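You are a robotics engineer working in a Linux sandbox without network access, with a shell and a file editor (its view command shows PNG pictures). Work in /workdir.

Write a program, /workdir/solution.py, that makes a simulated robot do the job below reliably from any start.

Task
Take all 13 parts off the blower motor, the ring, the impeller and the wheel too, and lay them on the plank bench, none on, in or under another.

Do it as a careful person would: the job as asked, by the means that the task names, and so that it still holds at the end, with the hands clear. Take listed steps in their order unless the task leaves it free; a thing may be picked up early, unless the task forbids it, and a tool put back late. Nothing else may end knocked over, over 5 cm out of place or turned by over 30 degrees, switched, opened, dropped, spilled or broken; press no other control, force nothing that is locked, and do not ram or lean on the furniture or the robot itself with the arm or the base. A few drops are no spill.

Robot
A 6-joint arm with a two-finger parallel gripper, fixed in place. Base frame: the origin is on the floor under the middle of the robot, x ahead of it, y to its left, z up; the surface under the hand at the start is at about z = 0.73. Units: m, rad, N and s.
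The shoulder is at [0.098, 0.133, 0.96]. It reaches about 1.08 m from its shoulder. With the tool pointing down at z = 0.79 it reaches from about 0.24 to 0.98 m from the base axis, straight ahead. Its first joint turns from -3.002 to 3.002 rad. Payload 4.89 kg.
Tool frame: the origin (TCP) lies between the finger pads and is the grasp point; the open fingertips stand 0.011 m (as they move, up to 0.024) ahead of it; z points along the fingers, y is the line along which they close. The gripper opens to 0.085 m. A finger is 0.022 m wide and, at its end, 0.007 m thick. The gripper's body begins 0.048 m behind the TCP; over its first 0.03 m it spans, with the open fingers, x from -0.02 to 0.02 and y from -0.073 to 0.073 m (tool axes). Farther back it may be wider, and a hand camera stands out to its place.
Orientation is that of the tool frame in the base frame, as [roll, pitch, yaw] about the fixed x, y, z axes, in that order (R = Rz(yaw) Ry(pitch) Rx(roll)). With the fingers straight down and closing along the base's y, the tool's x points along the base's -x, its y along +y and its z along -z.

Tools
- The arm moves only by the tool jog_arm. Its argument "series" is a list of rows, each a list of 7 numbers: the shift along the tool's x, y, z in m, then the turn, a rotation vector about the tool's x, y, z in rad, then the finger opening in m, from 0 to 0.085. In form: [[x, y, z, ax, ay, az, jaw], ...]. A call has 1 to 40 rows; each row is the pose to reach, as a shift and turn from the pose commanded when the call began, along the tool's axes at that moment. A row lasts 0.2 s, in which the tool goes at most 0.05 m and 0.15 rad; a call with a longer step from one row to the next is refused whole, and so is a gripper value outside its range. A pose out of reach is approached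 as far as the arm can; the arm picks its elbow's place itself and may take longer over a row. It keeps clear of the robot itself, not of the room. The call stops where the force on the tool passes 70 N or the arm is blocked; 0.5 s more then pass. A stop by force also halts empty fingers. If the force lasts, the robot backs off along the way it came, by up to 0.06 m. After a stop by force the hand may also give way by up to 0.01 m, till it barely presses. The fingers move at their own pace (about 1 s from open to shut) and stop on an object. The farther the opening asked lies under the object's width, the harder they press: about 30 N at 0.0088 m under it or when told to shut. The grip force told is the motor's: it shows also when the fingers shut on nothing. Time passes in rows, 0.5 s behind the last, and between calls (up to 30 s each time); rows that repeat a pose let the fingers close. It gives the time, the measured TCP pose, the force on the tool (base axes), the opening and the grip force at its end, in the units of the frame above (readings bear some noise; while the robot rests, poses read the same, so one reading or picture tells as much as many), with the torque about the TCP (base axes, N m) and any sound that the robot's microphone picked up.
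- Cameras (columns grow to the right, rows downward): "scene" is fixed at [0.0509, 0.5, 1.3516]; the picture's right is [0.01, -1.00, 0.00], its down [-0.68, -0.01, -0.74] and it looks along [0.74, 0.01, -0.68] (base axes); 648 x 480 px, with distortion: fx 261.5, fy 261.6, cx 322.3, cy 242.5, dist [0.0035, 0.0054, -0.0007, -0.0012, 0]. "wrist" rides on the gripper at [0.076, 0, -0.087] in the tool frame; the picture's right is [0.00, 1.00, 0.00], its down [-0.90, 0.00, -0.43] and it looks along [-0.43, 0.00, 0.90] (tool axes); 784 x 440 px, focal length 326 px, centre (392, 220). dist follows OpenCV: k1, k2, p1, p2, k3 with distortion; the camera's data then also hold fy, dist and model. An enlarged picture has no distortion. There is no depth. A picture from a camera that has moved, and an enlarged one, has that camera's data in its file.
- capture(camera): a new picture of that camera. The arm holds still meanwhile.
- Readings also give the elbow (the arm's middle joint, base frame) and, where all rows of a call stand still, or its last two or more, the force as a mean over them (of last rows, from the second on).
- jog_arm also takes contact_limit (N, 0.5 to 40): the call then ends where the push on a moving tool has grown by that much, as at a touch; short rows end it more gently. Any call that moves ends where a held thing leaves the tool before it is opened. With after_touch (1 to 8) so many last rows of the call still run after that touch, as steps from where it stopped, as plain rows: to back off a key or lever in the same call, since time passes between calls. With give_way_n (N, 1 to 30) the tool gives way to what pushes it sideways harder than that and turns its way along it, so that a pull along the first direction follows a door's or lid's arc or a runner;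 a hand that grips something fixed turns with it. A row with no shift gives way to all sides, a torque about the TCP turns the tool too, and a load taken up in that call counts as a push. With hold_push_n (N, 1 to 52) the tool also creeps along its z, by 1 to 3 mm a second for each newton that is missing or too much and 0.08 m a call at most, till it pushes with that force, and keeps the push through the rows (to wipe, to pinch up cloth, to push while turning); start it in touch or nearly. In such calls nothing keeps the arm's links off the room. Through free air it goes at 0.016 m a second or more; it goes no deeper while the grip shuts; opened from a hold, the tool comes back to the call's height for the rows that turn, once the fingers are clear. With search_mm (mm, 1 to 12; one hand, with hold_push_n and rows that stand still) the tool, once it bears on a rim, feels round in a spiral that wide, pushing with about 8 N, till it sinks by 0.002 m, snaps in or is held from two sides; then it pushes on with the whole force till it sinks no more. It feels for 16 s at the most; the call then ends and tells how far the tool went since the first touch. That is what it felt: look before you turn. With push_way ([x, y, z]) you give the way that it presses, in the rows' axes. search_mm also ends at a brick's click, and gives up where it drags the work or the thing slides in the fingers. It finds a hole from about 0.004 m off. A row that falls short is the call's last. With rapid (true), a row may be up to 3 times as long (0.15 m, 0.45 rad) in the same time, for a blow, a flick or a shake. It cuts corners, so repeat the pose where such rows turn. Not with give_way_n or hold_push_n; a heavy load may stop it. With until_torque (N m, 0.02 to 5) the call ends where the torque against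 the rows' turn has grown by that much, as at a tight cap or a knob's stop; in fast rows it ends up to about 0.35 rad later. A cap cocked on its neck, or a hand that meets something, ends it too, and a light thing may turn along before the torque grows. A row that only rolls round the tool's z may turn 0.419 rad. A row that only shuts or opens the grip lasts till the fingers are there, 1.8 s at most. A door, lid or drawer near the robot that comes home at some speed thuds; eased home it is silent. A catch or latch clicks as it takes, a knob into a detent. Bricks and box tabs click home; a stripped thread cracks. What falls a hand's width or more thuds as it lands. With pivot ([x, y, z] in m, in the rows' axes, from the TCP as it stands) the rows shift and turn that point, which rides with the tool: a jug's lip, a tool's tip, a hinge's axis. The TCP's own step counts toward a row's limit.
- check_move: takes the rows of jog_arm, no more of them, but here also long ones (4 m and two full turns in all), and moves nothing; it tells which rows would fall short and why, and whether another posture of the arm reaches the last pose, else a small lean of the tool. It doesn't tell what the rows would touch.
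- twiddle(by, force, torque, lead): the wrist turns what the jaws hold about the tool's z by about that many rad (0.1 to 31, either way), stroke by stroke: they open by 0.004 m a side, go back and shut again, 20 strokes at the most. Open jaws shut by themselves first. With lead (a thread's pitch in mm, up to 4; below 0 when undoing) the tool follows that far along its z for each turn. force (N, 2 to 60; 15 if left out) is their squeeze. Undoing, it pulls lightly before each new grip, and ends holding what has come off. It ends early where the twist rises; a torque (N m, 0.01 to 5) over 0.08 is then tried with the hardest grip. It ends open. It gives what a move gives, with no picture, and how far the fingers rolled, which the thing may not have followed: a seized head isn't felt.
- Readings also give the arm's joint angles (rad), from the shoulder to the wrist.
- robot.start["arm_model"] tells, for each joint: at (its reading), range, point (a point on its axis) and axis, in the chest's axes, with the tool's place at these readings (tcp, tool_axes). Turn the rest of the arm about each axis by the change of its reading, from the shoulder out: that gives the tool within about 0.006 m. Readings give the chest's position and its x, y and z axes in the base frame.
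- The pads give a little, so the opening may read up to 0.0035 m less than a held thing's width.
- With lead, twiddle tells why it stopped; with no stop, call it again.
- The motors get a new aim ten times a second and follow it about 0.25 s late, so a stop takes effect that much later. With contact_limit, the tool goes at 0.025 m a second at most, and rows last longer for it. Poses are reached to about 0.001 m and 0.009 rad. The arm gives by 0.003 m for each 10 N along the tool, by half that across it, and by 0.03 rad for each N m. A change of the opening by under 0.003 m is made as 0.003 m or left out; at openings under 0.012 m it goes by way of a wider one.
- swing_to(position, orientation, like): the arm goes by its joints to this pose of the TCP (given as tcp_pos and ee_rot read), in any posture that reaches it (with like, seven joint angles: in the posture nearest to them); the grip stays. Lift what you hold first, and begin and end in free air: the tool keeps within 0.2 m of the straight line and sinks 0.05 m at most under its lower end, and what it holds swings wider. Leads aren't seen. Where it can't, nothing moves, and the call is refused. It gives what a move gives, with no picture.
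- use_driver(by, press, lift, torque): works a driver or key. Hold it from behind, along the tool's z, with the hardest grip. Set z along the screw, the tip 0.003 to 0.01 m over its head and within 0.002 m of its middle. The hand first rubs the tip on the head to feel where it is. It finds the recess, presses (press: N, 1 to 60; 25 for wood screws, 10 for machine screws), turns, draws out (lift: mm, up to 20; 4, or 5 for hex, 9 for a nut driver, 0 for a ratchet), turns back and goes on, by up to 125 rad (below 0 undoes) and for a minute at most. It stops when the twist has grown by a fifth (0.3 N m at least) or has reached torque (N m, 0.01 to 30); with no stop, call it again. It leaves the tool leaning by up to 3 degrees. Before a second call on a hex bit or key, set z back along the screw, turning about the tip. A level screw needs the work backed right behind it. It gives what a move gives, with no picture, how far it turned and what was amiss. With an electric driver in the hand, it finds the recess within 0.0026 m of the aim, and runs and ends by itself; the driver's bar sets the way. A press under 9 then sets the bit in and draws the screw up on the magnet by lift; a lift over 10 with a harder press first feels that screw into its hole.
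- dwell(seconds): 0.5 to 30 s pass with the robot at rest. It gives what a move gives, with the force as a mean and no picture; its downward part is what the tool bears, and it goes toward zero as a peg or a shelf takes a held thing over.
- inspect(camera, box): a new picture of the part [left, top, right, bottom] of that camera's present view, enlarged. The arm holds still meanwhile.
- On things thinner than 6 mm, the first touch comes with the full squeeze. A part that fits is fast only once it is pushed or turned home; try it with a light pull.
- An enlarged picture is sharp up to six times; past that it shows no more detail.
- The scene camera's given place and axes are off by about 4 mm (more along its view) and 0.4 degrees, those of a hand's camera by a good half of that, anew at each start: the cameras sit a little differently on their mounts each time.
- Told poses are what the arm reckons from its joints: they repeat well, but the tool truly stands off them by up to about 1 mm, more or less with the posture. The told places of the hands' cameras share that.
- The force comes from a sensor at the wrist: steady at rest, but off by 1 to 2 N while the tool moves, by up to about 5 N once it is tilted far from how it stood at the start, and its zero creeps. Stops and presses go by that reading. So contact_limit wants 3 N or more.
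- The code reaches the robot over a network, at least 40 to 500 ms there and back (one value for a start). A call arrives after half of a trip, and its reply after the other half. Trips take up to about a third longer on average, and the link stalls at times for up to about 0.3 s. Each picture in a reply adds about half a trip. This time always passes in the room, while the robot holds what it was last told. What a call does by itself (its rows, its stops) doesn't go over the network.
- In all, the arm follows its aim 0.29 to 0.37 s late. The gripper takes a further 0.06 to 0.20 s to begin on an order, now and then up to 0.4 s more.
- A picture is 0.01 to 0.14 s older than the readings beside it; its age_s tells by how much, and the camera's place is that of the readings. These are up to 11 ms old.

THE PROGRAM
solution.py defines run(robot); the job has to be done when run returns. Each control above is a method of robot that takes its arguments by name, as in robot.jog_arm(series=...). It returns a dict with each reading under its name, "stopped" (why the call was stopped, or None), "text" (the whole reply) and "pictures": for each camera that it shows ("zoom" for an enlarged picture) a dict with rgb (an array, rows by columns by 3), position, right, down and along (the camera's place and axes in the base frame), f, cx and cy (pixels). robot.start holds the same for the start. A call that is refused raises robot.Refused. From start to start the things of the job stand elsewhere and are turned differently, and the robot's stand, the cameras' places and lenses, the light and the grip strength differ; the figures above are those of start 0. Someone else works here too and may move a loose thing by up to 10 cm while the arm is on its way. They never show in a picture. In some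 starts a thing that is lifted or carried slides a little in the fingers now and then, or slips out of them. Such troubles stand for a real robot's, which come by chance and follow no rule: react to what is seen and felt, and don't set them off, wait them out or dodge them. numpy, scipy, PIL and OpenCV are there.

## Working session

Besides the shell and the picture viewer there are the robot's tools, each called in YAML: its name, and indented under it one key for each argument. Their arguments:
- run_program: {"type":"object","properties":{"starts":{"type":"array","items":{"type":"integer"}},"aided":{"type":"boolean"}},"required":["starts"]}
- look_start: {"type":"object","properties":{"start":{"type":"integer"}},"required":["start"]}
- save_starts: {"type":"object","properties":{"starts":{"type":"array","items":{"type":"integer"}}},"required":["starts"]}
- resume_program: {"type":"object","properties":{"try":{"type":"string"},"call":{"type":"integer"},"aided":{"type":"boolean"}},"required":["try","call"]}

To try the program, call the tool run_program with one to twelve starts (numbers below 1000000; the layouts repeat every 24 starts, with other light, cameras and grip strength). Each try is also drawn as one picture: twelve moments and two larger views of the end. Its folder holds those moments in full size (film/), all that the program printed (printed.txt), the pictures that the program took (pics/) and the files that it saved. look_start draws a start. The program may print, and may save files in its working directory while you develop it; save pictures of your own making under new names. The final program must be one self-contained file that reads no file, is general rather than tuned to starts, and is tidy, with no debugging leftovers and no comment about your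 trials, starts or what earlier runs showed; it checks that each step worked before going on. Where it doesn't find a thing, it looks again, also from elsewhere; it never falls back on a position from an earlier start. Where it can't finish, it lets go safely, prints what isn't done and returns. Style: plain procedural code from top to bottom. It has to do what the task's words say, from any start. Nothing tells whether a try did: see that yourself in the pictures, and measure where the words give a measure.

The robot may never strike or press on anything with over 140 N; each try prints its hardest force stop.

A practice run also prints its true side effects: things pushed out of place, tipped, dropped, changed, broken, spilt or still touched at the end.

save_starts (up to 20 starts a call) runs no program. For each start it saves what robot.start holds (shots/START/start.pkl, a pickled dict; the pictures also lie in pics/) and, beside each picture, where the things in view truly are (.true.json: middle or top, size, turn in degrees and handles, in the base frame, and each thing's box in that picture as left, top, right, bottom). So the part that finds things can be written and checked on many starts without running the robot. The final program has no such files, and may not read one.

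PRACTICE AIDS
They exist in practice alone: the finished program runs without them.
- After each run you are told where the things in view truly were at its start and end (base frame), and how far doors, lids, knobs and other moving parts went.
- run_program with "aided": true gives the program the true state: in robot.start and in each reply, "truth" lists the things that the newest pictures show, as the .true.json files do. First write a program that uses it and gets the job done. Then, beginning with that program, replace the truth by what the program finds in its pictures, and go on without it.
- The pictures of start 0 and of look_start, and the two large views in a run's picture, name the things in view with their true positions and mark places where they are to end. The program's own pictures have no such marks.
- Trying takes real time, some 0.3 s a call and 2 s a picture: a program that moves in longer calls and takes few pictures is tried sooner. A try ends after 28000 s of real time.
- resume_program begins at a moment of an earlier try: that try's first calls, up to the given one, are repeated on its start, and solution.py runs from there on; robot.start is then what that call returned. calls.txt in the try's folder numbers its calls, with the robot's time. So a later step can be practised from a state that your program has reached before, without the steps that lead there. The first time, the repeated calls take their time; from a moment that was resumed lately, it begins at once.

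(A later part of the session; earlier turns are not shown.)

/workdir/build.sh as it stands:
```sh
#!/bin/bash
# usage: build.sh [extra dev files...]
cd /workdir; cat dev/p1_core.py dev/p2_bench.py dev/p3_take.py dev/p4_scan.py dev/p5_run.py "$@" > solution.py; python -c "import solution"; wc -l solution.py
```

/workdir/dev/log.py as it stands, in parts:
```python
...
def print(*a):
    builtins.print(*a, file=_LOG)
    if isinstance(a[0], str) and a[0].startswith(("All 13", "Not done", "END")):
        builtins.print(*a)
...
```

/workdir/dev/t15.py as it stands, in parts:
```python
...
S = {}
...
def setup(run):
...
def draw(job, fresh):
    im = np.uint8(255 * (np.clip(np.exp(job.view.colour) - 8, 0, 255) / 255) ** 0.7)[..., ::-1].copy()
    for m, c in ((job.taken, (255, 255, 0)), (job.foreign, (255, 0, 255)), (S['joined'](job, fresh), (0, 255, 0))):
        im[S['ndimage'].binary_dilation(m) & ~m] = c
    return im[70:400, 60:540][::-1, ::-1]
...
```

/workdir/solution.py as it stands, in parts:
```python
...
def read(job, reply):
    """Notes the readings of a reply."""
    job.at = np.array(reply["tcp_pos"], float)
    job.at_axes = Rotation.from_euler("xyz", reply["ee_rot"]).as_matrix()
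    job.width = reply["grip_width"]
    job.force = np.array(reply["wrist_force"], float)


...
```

View /workdir/pics/a.png

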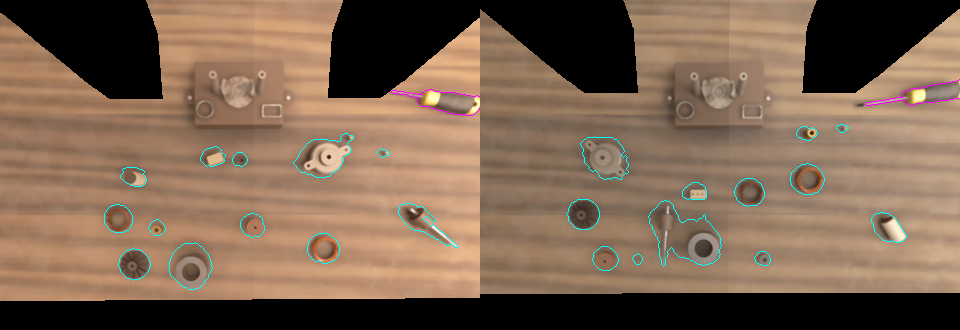

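```bash
cd /workdir && ./build.sh && awk 'length>120' solution.py; grep -c "" solution.py; md5sum solution.py; tail -22 solution.py
```

```text
1037 solution.py
1037
75240f82365cabf90a6e7d878cb7df0b  solution.py
            return
    begin_step(job, "the last check")
    if not clear_motor(job)[1]:
        job.undone.append("a loose part still lies on or against the motor")
    if not tidy_bench(job):
        job.undone.append("a part may lie on or against another")
    survey(job)
    if parts_seen(job) < len(PARTS):
        job.undone.append("not all parts can be seen to lie apart")


def run(robot):
    job = new_job(robot)
    try:
        strip_motor(job)
    except robot.Refused as refusal:
        job.undone.append(f"{job.step} was broken off, as the robot refused a call ({refusal})")
        if job.aim[2] == 0.0 and still_held(job):
            feel_down(job, BENCH_GUESS, limit=4.0)
        back_off(job, job.width + 0.014)
    job.undone += [f"the {piece.name} is still on the motor" for piece in job.seated]
    print("Not done: " + "; ".join(job.undone) + "." if job.undone else "All 13 parts lie apart on the bench.")
```

run_program:
  starts: [212,213,214,215,216,217,218,219,220,221,222,223]

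```text
start 212: the program ran to its end; ended at 641 s after 228 calls; force stops 0; side effects: none; picture: runs/027_start212/film.png
truly, at the start (base frame, m): plank bench top [0.6, -0.04, 0.73], turned -90.0 degrees; burnt wire ring middle [0.63, 0.45, 0.777], turned -90.0 degrees; round stator middle [0.63, 0.45, 0.805], turned -90.0 degrees; aluminium end bell middle [0.63, 0.45, 0.841], turned -90.0 degrees; bell screw middle [0.63, 0.49, 0.842], turned -90.0 degrees; bell screw middle [0.63, 0.41, 0.842], turned -90.0 degrees; black impeller middle [0.63, 0.45, 0.872], turned -90.0 degrees; rusty belt wheel middle [0.63, 0.45, 0.887], turned -90.0 degrees; old white capacitor middle [0.596, 0.512, 0.787], turned -90.0 degrees; beige connector block middle [0.594, 0.388, 0.776], turned -90.0 degrees; cross screwdriver middle [0.607, 0.197, 0.745], turned 126.0 degrees
truly, at the end (base frame, m): plank bench top [0.6, -0.04, 0.73], turned -90.0 degrees; bronze sleeve middle [0.43, 0.689, 0.74], turned -90.0 degrees; burnt wire ring middle [0.461, 0.12, 0.736], turned -90.0 degrees; round stator middle [0.31, 0.569, 0.75], turned -90.0 degrees; cage rotor middle [0.34, 0.198, 0.746], turned -93.0 degrees; shaft bearing middle [0.579, 0.72, 0.733], turned -136.0 degrees; aluminium end bell middle [0.331, 0.3, 0.746], turned -90.0 degrees; copper wire ring middle [0.411, 0.78, 0.736], turned -90.0 degrees; bell screw middle [0.371, 0.711, 0.738], turned 119.0 degrees; bell screw middle [0.521, 0.159, 0.738], turned 120.0 degrees; black impeller middle [0.501, 0.74, 0.737], turned -90.0 degrees; rusty belt wheel middle [0.301, 0.661, 0.738], turned -90.0 degrees; old white capacitor middle [0.49, 0.22, 0.752], turned -90.0 degrees; beige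 connector block middle [0.58, 0.65, 0.741], turned -90.0 degrees
All 13 parts lie apart on the bench.

start 213: the program ran to its end; ended at 690 s after 231 calls; force stops 0; side effects: none; picture: runs/027_start213/film.png
truly, at the start (base frame, m): plank bench top [0.6, -0.04, 0.73], turned -90.0 degrees; burnt wire ring middle [0.63, 0.45, 0.777], turned -90.0 degrees; round stator middle [0.63, 0.45, 0.805], turned -90.0 degrees; aluminium end bell middle [0.63, 0.45, 0.841], turned -90.0 degrees; black impeller middle [0.63, 0.45, 0.872], turned -90.0 degrees; rusty belt wheel middle [0.63, 0.45, 0.887], turned -90.0 degrees; old white capacitor middle [0.596, 0.512, 0.787], turned -90.0 degrees; beige connector block middle [0.594, 0.388, 0.776], turned -90.0 degrees; cross screwdriver middle [0.528, 0.205, 0.745], turned 111.0 degrees
truly, at the end (base frame, m): plank bench top [0.6, -0.04, 0.73], turned -90.0 degrees; bronze sleeve middle [0.3, 0.389, 0.74], turned -90.0 degrees; burnt wire ring middle [0.439, 0.639, 0.736], turned -90.0 degrees; round stator middle [0.381, 0.29, 0.75], turned -90.0 degrees; cage rotor middle [0.339, 0.728, 0.746], turned -93.0 degrees; shaft bearing middle [0.302, 0.319, 0.733], turned -91.0 degrees; aluminium end bell middle [0.33, 0.601, 0.746], turned -90.0 degrees; copper wire ring middle [0.529, 0.671, 0.736], turned -90.0 degrees; bell screw middle [0.58, 0.721, 0.738], turned 82.0 degrees; bell screw middle [0.519, 0.74, 0.738], turned 124.0 degrees; black impeller middle [0.4, 0.18, 0.737], turned -90.0 degrees; rusty belt wheel middle [0.3, 0.24, 0.738], turned -90.0 degrees; old white capacitor middle [0.581, 0.26, 0.752], turned -90.0 degrees; beige connector block middle [0.311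, 0.491, 0.741], turned -90.0 degrees
All 13 parts lie apart on the bench.

start 214: the program ran to its end; ended at 785 s after 259 calls; force stops 0; side effects: none; picture: runs/027_start214/film.png
truly, at the start (base frame, m): plank bench top [0.65, -0.04, 0.73], turned -90.0 degrees; burnt wire ring middle [0.68, 0.45, 0.777], turned -90.0 degrees; round stator middle [0.68, 0.45, 0.805], turned -90.0 degrees; aluminium end bell middle [0.68, 0.45, 0.841], turned -90.0 degrees; bell screw middle [0.68, 0.49, 0.842], turned -90.0 degrees; bell screw middle [0.68, 0.41, 0.842], turned -90.0 degrees; black impeller middle [0.68, 0.45, 0.872], turned -90.0 degrees; rusty belt wheel middle [0.68, 0.45, 0.887], turned -90.0 degrees; old white capacitor middle [0.646, 0.512, 0.787], turned -90.0 degrees; beige connector block middle [0.644, 0.388, 0.776], turned -90.0 degrees
truly, at the end (base frame, m): plank bench top [0.65, -0.04, 0.73], turned -90.0 degrees; bronze sleeve middle [0.47, 0.66, 0.74], turned -90.0 degrees; burnt wire ring middle [0.359, 0.34, 0.736], turned -90.0 degrees; round stator middle [0.51, 0.201, 0.75], turned -90.0 degrees; cage rotor middle [0.4, 0.128, 0.746], turned -93.0 degrees; shaft bearing middle [0.429, 0.26, 0.733], turned -90.0 degrees; aluminium end bell middle [0.38, 0.57, 0.746], turned -89.0 degrees; copper wire ring middle [0.61, 0.69, 0.736], turned -135.0 degrees; bell screw middle [0.36, 0.26, 0.738], turned 105.0 degrees; bell screw middle [0.359, 0.67, 0.738], turned 97.0 degrees; black impeller middle [0.52, 0.729, 0.737], turned -97.0 degrees; rusty belt wheel middle [0.419, 0.71, 0.738], turned -89.0 degrees; old white capacitor middle [0.36, 0.43, 0.752], turned -90.0 degrees; beige connector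 block middle [0.54, 0.63, 0.741], turned -90.0 degrees
All 13 parts lie apart on the bench.

start 215: the program ran to its end; ended at 667 s after 231 calls; force stops 0; side effects: none; picture: runs/027_start215/film.png
truly, at the start (base frame, m): plank bench top [0.6, 0.01, 0.73], turned -90.0 degrees; burnt wire ring middle [0.63, 0.5, 0.777], turned -90.0 degrees; round stator middle [0.63, 0.5, 0.805], turned -90.0 degrees; aluminium end bell middle [0.63, 0.5, 0.841], turned -90.0 degrees; bell screw middle [0.63, 0.54, 0.842], turned -90.0 degrees; bell screw middle [0.63, 0.46, 0.842], turned -90.0 degrees; black impeller middle [0.63, 0.5, 0.872], turned -90.0 degrees; rusty belt wheel middle [0.63, 0.5, 0.887], turned -90.0 degrees; old white capacitor middle [0.596, 0.562, 0.787], turned -90.0 degrees; beige connector block middle [0.594, 0.438, 0.776], turned -90.0 degrees
truly, at the end (base frame, m): plank bench top [0.6, 0.01, 0.73], turned -90.0 degrees; bronze sleeve middle [0.4, 0.31, 0.74], turned -90.0 degrees; burnt wire ring middle [0.401, 0.691, 0.736], turned -90.0 degrees; round stator middle [0.491, 0.29, 0.75], turned -90.0 degrees; cage rotor middle [0.34, 0.248, 0.746], turned -93.0 degrees; shaft bearing middle [0.311, 0.64, 0.733], turned -91.0 degrees; aluminium end bell middle [0.54, 0.74, 0.746], turned -135.0 degrees; copper wire ring middle [0.31, 0.33, 0.736], turned -90.0 degrees; bell screw middle [0.58, 0.241, 0.738], turned 125.0 degrees; bell screw middle [0.521, 0.211, 0.738], turned 121.0 degrees; black impeller middle [0.421, 0.78, 0.737], turned -90.0 degrees; rusty belt wheel middle [0.31, 0.718, 0.738], turned -90.0 degrees; old white capacitor middle [0.311, 0.42, 0.752], turned -90.0 degrees;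 beige connector block middle [0.31, 0.569, 0.741], turned -90.0 degrees
All 13 parts lie apart on the bench.

start 216: the program ran to its end; ended at 746 s after 271 calls; force stops 0; side effects: none; picture: runs/027_start216/film.png
truly, at the start (base frame, m): plank bench top [0.65, 0.06, 0.73], turned -90.0 degrees; burnt wire ring middle [0.68, 0.55, 0.777], turned -90.0 degrees; round stator middle [0.68, 0.55, 0.805], turned -90.0 degrees; aluminium end bell middle [0.68, 0.55, 0.841], turned -90.0 degrees; black impeller middle [0.68, 0.55, 0.872], turned -90.0 degrees; rusty belt wheel middle [0.68, 0.55, 0.887], turned -90.0 degrees; old white capacitor middle [0.646, 0.612, 0.787], turned -90.0 degrees; beige connector block middle [0.644, 0.488, 0.776], turned -90.0 degrees
truly, at the end (base frame, m): plank bench top [0.65, 0.06, 0.73], turned -90.0 degrees; bronze sleeve middle [0.36, 0.83, 0.74], turned -90.0 degrees; burnt wire ring middle [0.341, 0.589, 0.736], turned -90.0 degrees; round stator middle [0.491, 0.269, 0.75], turned -88.0 degrees; cage rotor middle [0.599, 0.321, 0.746], turned -6.0 degrees; shaft bearing middle [0.34, 0.679, 0.733], turned -90.0 degrees; aluminium end bell middle [0.511, 0.76, 0.746], turned -135.0 degrees; copper wire ring middle [0.351, 0.441, 0.736], turned -90.0 degrees; bell screw middle [0.412, 0.29, 0.738], turned 14.0 degrees; bell screw middle [0.42, 0.81, 0.738], turned 100.0 degrees; black impeller middle [0.351, 0.339, 0.737], turned -90.0 degrees; rusty belt wheel middle [0.34, 0.75, 0.738], turned -90.0 degrees; old white capacitor middle [0.471, 0.415, 0.752], turned -88.0 degrees; beige connector block middle [0.421, 0.7, 0.741], turned -90.0 degrees
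All 13 parts lie apart on the bench.

start 217: the program ran to its end; ended at 720 s after 230 calls; force stops 0; side effects: none; picture: runs/027_start217/film.png
truly, at the start (base frame, m): plank bench top [0.75, -0.09, 0.73], turned -90.0 degrees; burnt wire ring middle [0.78, 0.4, 0.777], turned -90.0 degrees; round stator middle [0.78, 0.4, 0.805], turned -90.0 degrees; aluminium end bell middle [0.78, 0.4, 0.841], turned -90.0 degrees; bell screw middle [0.78, 0.44, 0.842], turned -90.0 degrees; bell screw middle [0.78, 0.36, 0.842], turned -90.0 degrees; black impeller middle [0.78, 0.4, 0.872], turned -90.0 degrees; rusty belt wheel middle [0.78, 0.4, 0.887], turned -90.0 degrees; old white capacitor middle [0.746, 0.462, 0.787], turned -90.0 degrees; beige connector block middle [0.744, 0.338, 0.776], turned -90.0 degrees
truly, at the end (base frame, m): plank bench top [0.75, -0.09, 0.73], turned -90.0 degrees; bronze sleeve middle [0.73, 0.2, 0.74], turned -90.0 degrees; burnt wire ring middle [0.591, 0.681, 0.736], turned -135.0 degrees; round stator middle [0.47, 0.45, 0.75], turned -89.0 degrees; cage rotor middle [0.49, 0.548, 0.746], turned -93.0 degrees; shaft bearing middle [0.529, 0.22, 0.733], turned -90.0 degrees; aluminium end bell middle [0.7, 0.6, 0.746], turned -135.0 degrees; copper wire ring middle [0.47, 0.28, 0.736], turned -90.0 degrees; bell screw middle [0.711, 0.141, 0.738], turned 124.0 degrees; bell screw middle [0.511, 0.14, 0.738], turned 115.0 degrees; black impeller middle [0.749, 0.071, 0.737], turned -90.0 degrees; rusty belt wheel middle [0.459, 0.18, 0.738], turned -90.0 degrees; old white capacitor middle [0.5, 0.37, 0.752], turned -90.0 degrees; beige connector block middle [0.56, 0.289, 0.741], turned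 -90.0 degrees
All 13 parts lie apart on the bench.

start 218: the program ran to its end; ended at 639 s after 228 calls; force stops 0; side effects: none; picture: runs/027_start218/film.png
truly, at the start (base frame, m): plank bench top [0.7, 0.01, 0.73], turned -90.0 degrees; burnt wire ring middle [0.73, 0.5, 0.777], turned -90.0 degrees; round stator middle [0.73, 0.5, 0.805], turned -90.0 degrees; aluminium end bell middle [0.73, 0.5, 0.841], turned -90.0 degrees; bell screw middle [0.73, 0.461, 0.842], turned -90.0 degrees; black impeller middle [0.73, 0.5, 0.872], turned -90.0 degrees; rusty belt wheel middle [0.73, 0.5, 0.887], turned -90.0 degrees; old white capacitor middle [0.696, 0.562, 0.787], turned -90.0 degrees; beige connector block middle [0.694, 0.438, 0.776], turned -90.0 degrees; cross screwdriver middle [0.611, 0.273, 0.745], turned 73.0 degrees
truly, at the end (base frame, m): plank bench top [0.7, 0.01, 0.73], turned -90.0 degrees; bronze sleeve middle [0.51, 0.149, 0.74], turned -90.0 degrees; burnt wire ring middle [0.48, 0.39, 0.736], turned -90.0 degrees; round stator middle [0.399, 0.449, 0.75], turned -90.0 degrees; cage rotor middle [0.431, 0.292, 0.746], turned -87.0 degrees; shaft bearing middle [0.399, 0.568, 0.733], turned -89.0 degrees; aluminium end bell middle [0.579, 0.709, 0.746], turned -135.0 degrees; copper wire ring middle [0.469, 0.659, 0.736], turned -90.0 degrees; bell screw middle [0.4, 0.37, 0.738], turned 124.0 degrees; bell screw middle [0.399, 0.629, 0.738], turned 112.0 degrees; black impeller middle [0.47, 0.76, 0.737], turned -90.0 degrees; rusty belt wheel middle [0.389, 0.699, 0.738], turned -90.0 degrees; old white capacitor middle [0.569, 0.349, 0.752], turned -90.0 degrees; beige connector block middle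 [0.469, 0.57, 0.741], turned -90.0 degrees
All 13 parts lie apart on the bench.

start 219: the program ran to its end; ended at 648 s after 228 calls; force stops 0; side effects: none; picture: runs/027_start219/film.png
truly, at the start (base frame, m): plank bench top [0.65, -0.04, 0.73], turned -90.0 degrees; burnt wire ring middle [0.68, 0.45, 0.777], turned -90.0 degrees; round stator middle [0.68, 0.45, 0.805], turned -90.0 degrees; aluminium end bell middle [0.68, 0.45, 0.841], turned -90.0 degrees; bell screw middle [0.68, 0.49, 0.842], turned -90.0 degrees; bell screw middle [0.68, 0.41, 0.842], turned -90.0 degrees; black impeller middle [0.68, 0.45, 0.872], turned -90.0 degrees; rusty belt wheel middle [0.68, 0.45, 0.887], turned -90.0 degrees; old white capacitor middle [0.646, 0.512, 0.787], turned -90.0 degrees; beige connector block middle [0.644, 0.388, 0.776], turned -90.0 degrees
truly, at the end (base frame, m): plank bench top [0.65, -0.04, 0.73], turned -90.0 degrees; bronze sleeve middle [0.531, 0.22, 0.74], turned -135.0 degrees; burnt wire ring middle [0.361, 0.489, 0.736], turned -89.0 degrees; round stator middle [0.601, 0.66, 0.75], turned -90.0 degrees; cage rotor middle [0.392, 0.583, 0.746], turned -87.0 degrees; shaft bearing middle [0.5, 0.13, 0.733], turned -91.0 degrees; aluminium end bell middle [0.391, 0.299, 0.746], turned -89.0 degrees; copper wire ring middle [0.451, 0.2, 0.736], turned -90.0 degrees; bell screw middle [0.57, 0.729, 0.738], turned 69.0 degrees; bell screw middle [0.56, 0.15, 0.738], turned 110.0 degrees; black impeller middle [0.48, 0.731, 0.737], turned -90.0 degrees; rusty belt wheel middle [0.361, 0.671, 0.738], turned -90.0 degrees; old white capacitor middle [0.51, 0.65, 0.752], turned -45.0 degrees; beige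 connector block middle [0.5, 0.29, 0.741], turned -90.0 degrees
All 13 parts lie apart on the bench.

start 220: the program ran to its end; ended at 659 s after 230 calls; force stops 0; side effects: none; picture: runs/027_start220/film.png
truly, at the start (base frame, m): plank bench top [0.7, -0.09, 0.73], turned -90.0 degrees; burnt wire ring middle [0.73, 0.4, 0.777], turned -90.0 degrees; round stator middle [0.73, 0.4, 0.805], turned -90.0 degrees; aluminium end bell middle [0.73, 0.4, 0.841], turned -90.0 degrees; bell screw middle [0.73, 0.44, 0.842], turned -90.0 degrees; bell screw middle [0.73, 0.36, 0.842], turned -90.0 degrees; black impeller middle [0.73, 0.4, 0.872], turned -90.0 degrees; rusty belt wheel middle [0.73, 0.4, 0.887], turned -90.0 degrees; old white capacitor middle [0.696, 0.462, 0.787], turned -90.0 degrees; beige connector block middle [0.694, 0.338, 0.776], turned -90.0 degrees; cross screwdriver middle [0.739, 0.153, 0.745], turned 102.0 degrees
truly, at the end (base frame, m): plank bench top [0.7, -0.09, 0.73], turned -90.0 degrees; bronze sleeve middle [0.55, 0.65, 0.74], turned 180.0 degrees; burnt wire ring middle [0.651, 0.19, 0.736], turned -90.0 degrees; round stator middle [0.421, 0.28, 0.75], turned -90.0 degrees; cage rotor middle [0.552, 0.117, 0.746], turned -93.0 degrees; shaft bearing middle [0.54, 0.72, 0.733], turned -90.0 degrees; aluminium end bell middle [0.641, 0.61, 0.746], turned -90.0 degrees; copper wire ring middle [0.42, 0.531, 0.736], turned -90.0 degrees; bell screw middle [0.41, 0.609, 0.738], turned 94.0 degrees; bell screw middle [0.589, 0.69, 0.738], turned 95.0 degrees; black impeller middle [0.47, 0.66, 0.737], turned -90.0 degrees; rusty belt wheel middle [0.411, 0.18, 0.738], turned -90.0 degrees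; old white capacitor middle [0.49, 0.2, 0.752], turned -90.0 degrees; beige connector block middle [0.51, 0.58, 0.741], turned -90.0 degrees
All 13 parts lie apart on the bench.

start 221: the program ran to its end; ended at 725 s after 230 calls; force stops 0; side effects: none; picture: runs/027_start221/film.png
truly, at the start (base frame, m): plank bench top [0.6, -0.04, 0.73], turned -90.0 degrees; burnt wire ring middle [0.63, 0.45, 0.777], turned -90.0 degrees; round stator middle [0.63, 0.45, 0.805], turned -90.0 degrees; aluminium end bell middle [0.63, 0.45, 0.841], turned -90.0 degrees; bell screw middle [0.63, 0.41, 0.842], turned -90.0 degrees; black impeller middle [0.63, 0.45, 0.872], turned -90.0 degrees; rusty belt wheel middle [0.63, 0.45, 0.887], turned -90.0 degrees; old white capacitor middle [0.596, 0.512, 0.787], turned -90.0 degrees; beige connector block middle [0.594, 0.388, 0.776], turned -90.0 degrees; cross screwdriver middle [0.579, 0.178, 0.745], turned 117.0 degrees
truly, at the end (base frame, m): plank bench top [0.6, -0.04, 0.73], turned -90.0 degrees; bronze sleeve middle [0.44, 0.26, 0.74], turned -90.0 degrees; burnt wire ring middle [0.45, 0.66, 0.736], turned -90.0 degrees; round stator middle [0.321, 0.57, 0.75], turned -90.0 degrees; cage rotor middle [0.381, 0.198, 0.746], turned -93.0 degrees; shaft bearing middle [0.43, 0.77, 0.733], turned -92.0 degrees; aluminium end bell middle [0.341, 0.3, 0.746], turned -91.0 degrees; copper wire ring middle [0.57, 0.68, 0.736], turned -90.0 degrees; bell screw middle [0.51, 0.149, 0.738], turned 95.0 degrees; bell screw middle [0.311, 0.652, 0.734], turned 140.0 degrees; black impeller middle [0.37, 0.71, 0.737], turned -90.0 degrees; rusty belt wheel middle [0.5, 0.739, 0.738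], turned -90.0 degrees; old white capacitor middle [0.31, 0.411, 0.752], turned -90.0 degrees; beige connector block middle [0.511, 0.6, 0.741], turned -90.0 degrees
All 13 parts lie apart on the bench.

start 222: the program ran to its end; ended at 657 s after 232 calls; force stops 0; side effects: none; picture: runs/027_start222/film.png
truly, at the start (base frame, m): plank bench top [0.6, -0.04, 0.73], turned -90.0 degrees; burnt wire ring middle [0.63, 0.45, 0.777], turned -90.0 degrees; round stator middle [0.63, 0.45, 0.805], turned -90.0 degrees; aluminium end bell middle [0.63, 0.45, 0.841], turned -90.0 degrees; bell screw middle [0.63, 0.49, 0.842], turned -90.0 degrees; bell screw middle [0.63, 0.411, 0.842], turned -90.0 degrees; black impeller middle [0.63, 0.45, 0.872], turned -90.0 degrees; rusty belt wheel middle [0.63, 0.45, 0.887], turned -90.0 degrees; old white capacitor middle [0.596, 0.512, 0.787], turned -90.0 degrees; beige connector block middle [0.594, 0.388, 0.776], turned -90.0 degrees
truly, at the end (base frame, m): plank bench top [0.6, -0.04, 0.73], turned -90.0 degrees; bronze sleeve middle [0.429, 0.69, 0.74], turned -90.0 degrees; burnt wire ring middle [0.461, 0.12, 0.736], turned -90.0 degrees; round stator middle [0.571, 0.231, 0.75], turned -90.0 degrees; cage rotor middle [0.34, 0.183, 0.746], turned -86.0 degrees; shaft bearing middle [0.579, 0.72, 0.733], turned -146.0 degrees; aluminium end bell middle [0.33, 0.3, 0.746], turned -90.0 degrees; copper wire ring middle [0.41, 0.78, 0.736], turned -90.0 degrees; bell screw middle [0.369, 0.71, 0.738], turned 115.0 degrees; bell screw middle [0.521, 0.159, 0.738], turned 105.0 degrees; black impeller middle [0.498, 0.74, 0.737], turned -90.0 degrees; rusty belt wheel middle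 [0.3, 0.66, 0.738], turned -90.0 degrees; old white capacitor middle [0.299, 0.581, 0.752], turned -90.0 degrees; beige connector block middle [0.48, 0.23, 0.741], turned -90.0 degrees
All 13 parts lie apart on the bench.

start 223: the program ran to its end; ended at 794 s after 310 calls; force stops 0; side effects: none; picture: runs/027_start223/film.png
truly, at the start (base frame, m): plank bench top [0.65, -0.04, 0.73], turned -90.0 degrees; burnt wire ring middle [0.68, 0.45, 0.777], turned -90.0 degrees; round stator middle [0.68, 0.45, 0.805], turned -90.0 degrees; aluminium end bell middle [0.68, 0.45, 0.841], turned -90.0 degrees; bell screw middle [0.68, 0.49, 0.842], turned -90.0 degrees; bell screw middle [0.68, 0.41, 0.842], turned -90.0 degrees; black impeller middle [0.68, 0.45, 0.872], turned -90.0 degrees; rusty belt wheel middle [0.68, 0.45, 0.887], turned -90.0 degrees; old white capacitor middle [0.646, 0.512, 0.787], turned -90.0 degrees; beige connector block middle [0.644, 0.388, 0.776], turned -90.0 degrees
truly, at the end (base frame, m): plank bench top [0.65, -0.04, 0.73], turned -90.0 degrees; bronze sleeve middle [0.441, 0.25, 0.74], turned -75.0 degrees; burnt wire ring middle [0.361, 0.48, 0.736], turned -90.0 degrees; round stator middle [0.491, 0.739, 0.75], turned -90.0 degrees; cage rotor middle [0.395, 0.662, 0.746], turned -90.0 degrees; shaft bearing middle [0.611, 0.23, 0.733], turned -90.0 degrees; aluminium end bell middle [0.391, 0.35, 0.746], turned -79.0 degrees; copper wire ring middle [0.37, 0.579, 0.736], turned -90.0 degrees; bell screw middle [0.421, 0.19, 0.738], turned 110.0 degrees; bell screw middle [0.621, 0.171, 0.738], turned 104.0 degrees; black impeller middle [0.588, 0.71, 0.737], turned -135.0 degrees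; rusty belt wheel middle [0.361, 0.228, 0.738], turned -90.0 degrees; old white capacitor middle [0.51, 0.651, 0.752], turned -90.0 degrees; beige connector block middle [0.46, 0.6, 0.741], turned -90.0 degrees
All 13 parts lie apart on the bench.
```

```bash
cd /workdir && md5sum solution.py runs/027_start212/solution.py && python - <<'E'
import sys; sys.path.insert(0,'/workdir/dev')
import pickle, numpy as np
from t15 import *
M={212:(.63,.45),213:(.63,.45),214:(.68,.45),215:(.63,.5),216:(.68,.55),217:(.78,.4),218:(.73,.5),219:(.68,.45),220:(.73,.4),221:(.63,.45),222:(.63,.45),223:(.68,.45)}
ims=[]
for s,m in M.items():
    pickle.dump(dict(origin=np.array([*m,.73]),yaw=0.0,eye_error=np.zeros(3)),open(f'/workdir/runs/027_start{s}/job.pkl','wb'))
    job,front=setup(f'027_start{s}')
    out=[]
    for k,g in enumerate(front,1):
        job.robot.queue=list(g); fr=S['survey'](job)
        out.append('%d:'%k+','.join('%d@%.2f/%.2f'%(p.sum(),*(job.grid[p].mean(0)-job.origin)[:2]) for p in fr))
    if s in (214,216,223): print(s,' '.join(out))
    else: print(s,len(front),S['parts_seen'](job),end=' | ')
    ims.append(cv2.resize(draw(job,[])[30:300],None,fx=0.75,fy=0.75,interpolation=cv2.INTER_AREA))
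cv2.imwrite('/workdir/pics/a.png',np.vstack([np.hstack(ims[i:i+4]) for i in (0,4,8)]))
E
for s in 214 216 223; do echo; echo -n "$s: "; awk '$4=="jog_arm"{printf "%d ", $2-p; p=$2} $4!="jog_arm"{printf "."; p=$2}' runs/027_start$s/calls.txt | sed 's/\.\.\.\./|/g; s/\(\.[0-9] \)\{4\}\./SCAN /g' | cut -c1-620; done
```

```text
75240f82365cabf90a6e7d878cb7df0b  solution.py
75240f82365cabf90a6e7d878cb7df0b  runs/027_start212/solution.py
212 14 14 | 213 14 13 | 214 1:68@0.33/-0.11 2:428@-0.26/0.26 3:682@-0.16/0.27 4:59@-0.32/0.22,74@0.33/-0.11 5:68@-0.32/-0.19 6:1448@-0.30/0.12 7:724@-0.07/0.24 8:154@-0.25/-0.19 9:1085@-0.29/-0.32 10:1516@-0.17/-0.25 11:581@-0.32/-0.11,505@0.33/-0.01 12:181@-0.21/0.21 13:434@-0.32/-0.01 14:315@-0.14/0.18,74@0.33/-0.11,53@0.34/0.04 15:
215 14 13 | 216 1:433@-0.33/0.20 2:715@-0.32/-0.21 3:66@-0.25/0.26 4:71@-0.26/-0.26 5:1389@-0.16/0.21 6:743@-0.32/-0.11 7:153@-0.33/0.13 8:1032@-0.21/-0.28 9:906@-0.07/-0.21 10:1608@-0.18/-0.28 11:594@-0.33/0.04 12:204@-0.31/0.28 13:485@-0.20/-0.13 14:368@-0.25/0.15 15:
217 14 13 | 218 14 14 | 219 14 13 | 220 14 13 | 221 14 13 | 222 14 13 | 223 1:428@-0.32/-0.22 2:709@-0.09/0.26 3:57@-0.06/-0.28 4:64@-0.26/-0.26 5:1513@-0.12/0.02 6:1475@-0.29/-0.10 7:745@-0.31/0.13 8:142@-0.07/-0.22 9:858@-0.30/0.22 10:1485@-0.18/0.30 11: 12:609@-0.32/0.03 13:179@-0.24/-0.20 14:386@-0.16/0.21 15:342@-0.22/0.16 16:

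214: 2 .3 .6 .2 3 4 |2 |4 4 1 2 2 3 3 |6 SCAN 7 4 1 2 5 4 2 3 3 |6 SCAN 6 4 2 3 5 3 2 3 3 |3 5 2 7 1 12 13 12 12 12 12 1 2 8 2 1 5 4 2 3 3 |3 5 1 6 1 12 12 12 12 12 12 1 2 8 2 1 5 4 2 3 3 |4 6 2 4 5 3 2 3 3 |4 6 2 4 5 4 2 3 2 |4 6 1 4 5 3 2 3 3 |3 5 1 4 5 9 2 4 3 |4 8 2 2 4 3 2 3 3 |4 9 1 2 2 4 4 2 3 3 |4 9 1 2 4 4 2 3 3 |3 8 1 2 4 3 2 3 2 |4 9 1 1 1 4 4 2 3 3 |6 SCAN 8 |

216: 2 .3 .6 .2 4 4 |2 |3 3 1 2 5 3 1 3 3 |3 4 2 2 5 3 1 3 3 |2 5 1 6 1 12 12 12 12 13 12 1 1 7 2 1 5 4 1 3 3 |2 5 1 6 1 12 12 11 12 12 11 1 1 7 2 1 6 4 1 3 2 |3 6 2 4 5 3 1 3 2 |3 6 2 4 5 3 1 3 3 |3 6 1 3 5 3 1 3 3 |2 5 1 4 5 1 4 2 |6 SCAN 5 SCAN 7 8 3 1 3 6 3 1 3 3 |3 8 2 2 4 3 1 3 3 |3 8 1 2 2 4 3 1 3 3 |3 8 1 1 5 3 1 3 3 |2 8 1 2 3 1 3 2 |6 SCAN 5 8 1 1 1 1 3 3 1 3 3 |6 SCAN 7 |

223: 2 .3 .6 .2 5 4 |1 |3 3 1 2 5 3 1 3 3 |3 4 2 1 1 2 5 3 1 3 2 |2 5 1 6 1 12 12 12 12 12 12 0 1 7 2 1 5 4 1 3 3 |2 5 1 6 1 12 13 12 12 12 12 0 1 7 2 1 4 4 1 3 3 |3 6 2 4 3 1 3 3 |6 SCAN 3 SCAN 8 8 3 2 3 2 7 1 3 2 |4 6 2 4 4 3 1 3 3 |3 5 1 3 4 3 1 3 3 |2 5 1 4 5 6 1 4 2 |5 SCAN 5 8 2 2 4 3 1 3 3 |3 8 1 2 2 1 2 3 |1 |5 SCAN 5 8 1 2 2 3 3 1 3 3 |6 SCAN 6 8 1 1 4 3 1 3 3 |2 8 1 2 3 3 1 3 2 |3 8 1 1 1 3 3 1 3 3 |5 SCAN 8 |
```

View /workdir/pics/a.png

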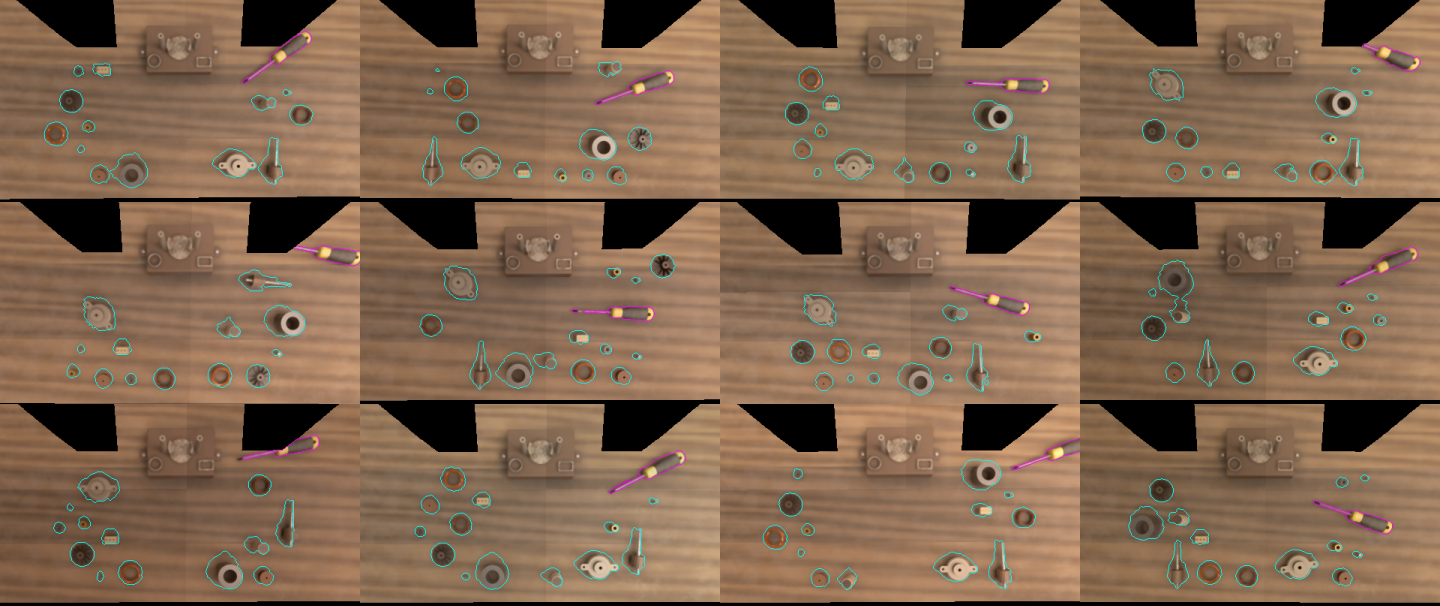

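```bash
cd /workdir && md5sum solution.py && wc -l solution.py && python3 -c "import ast;ast.parse(open('solution.py').read());print('parses')" && grep -nE "open\(|imread|imwrite|pickle|np\.(load|save)|truth" solution.py
```

```text
75240f82365cabf90a6e7d878cb7df0b  solution.py
1037 solution.py
parses
```

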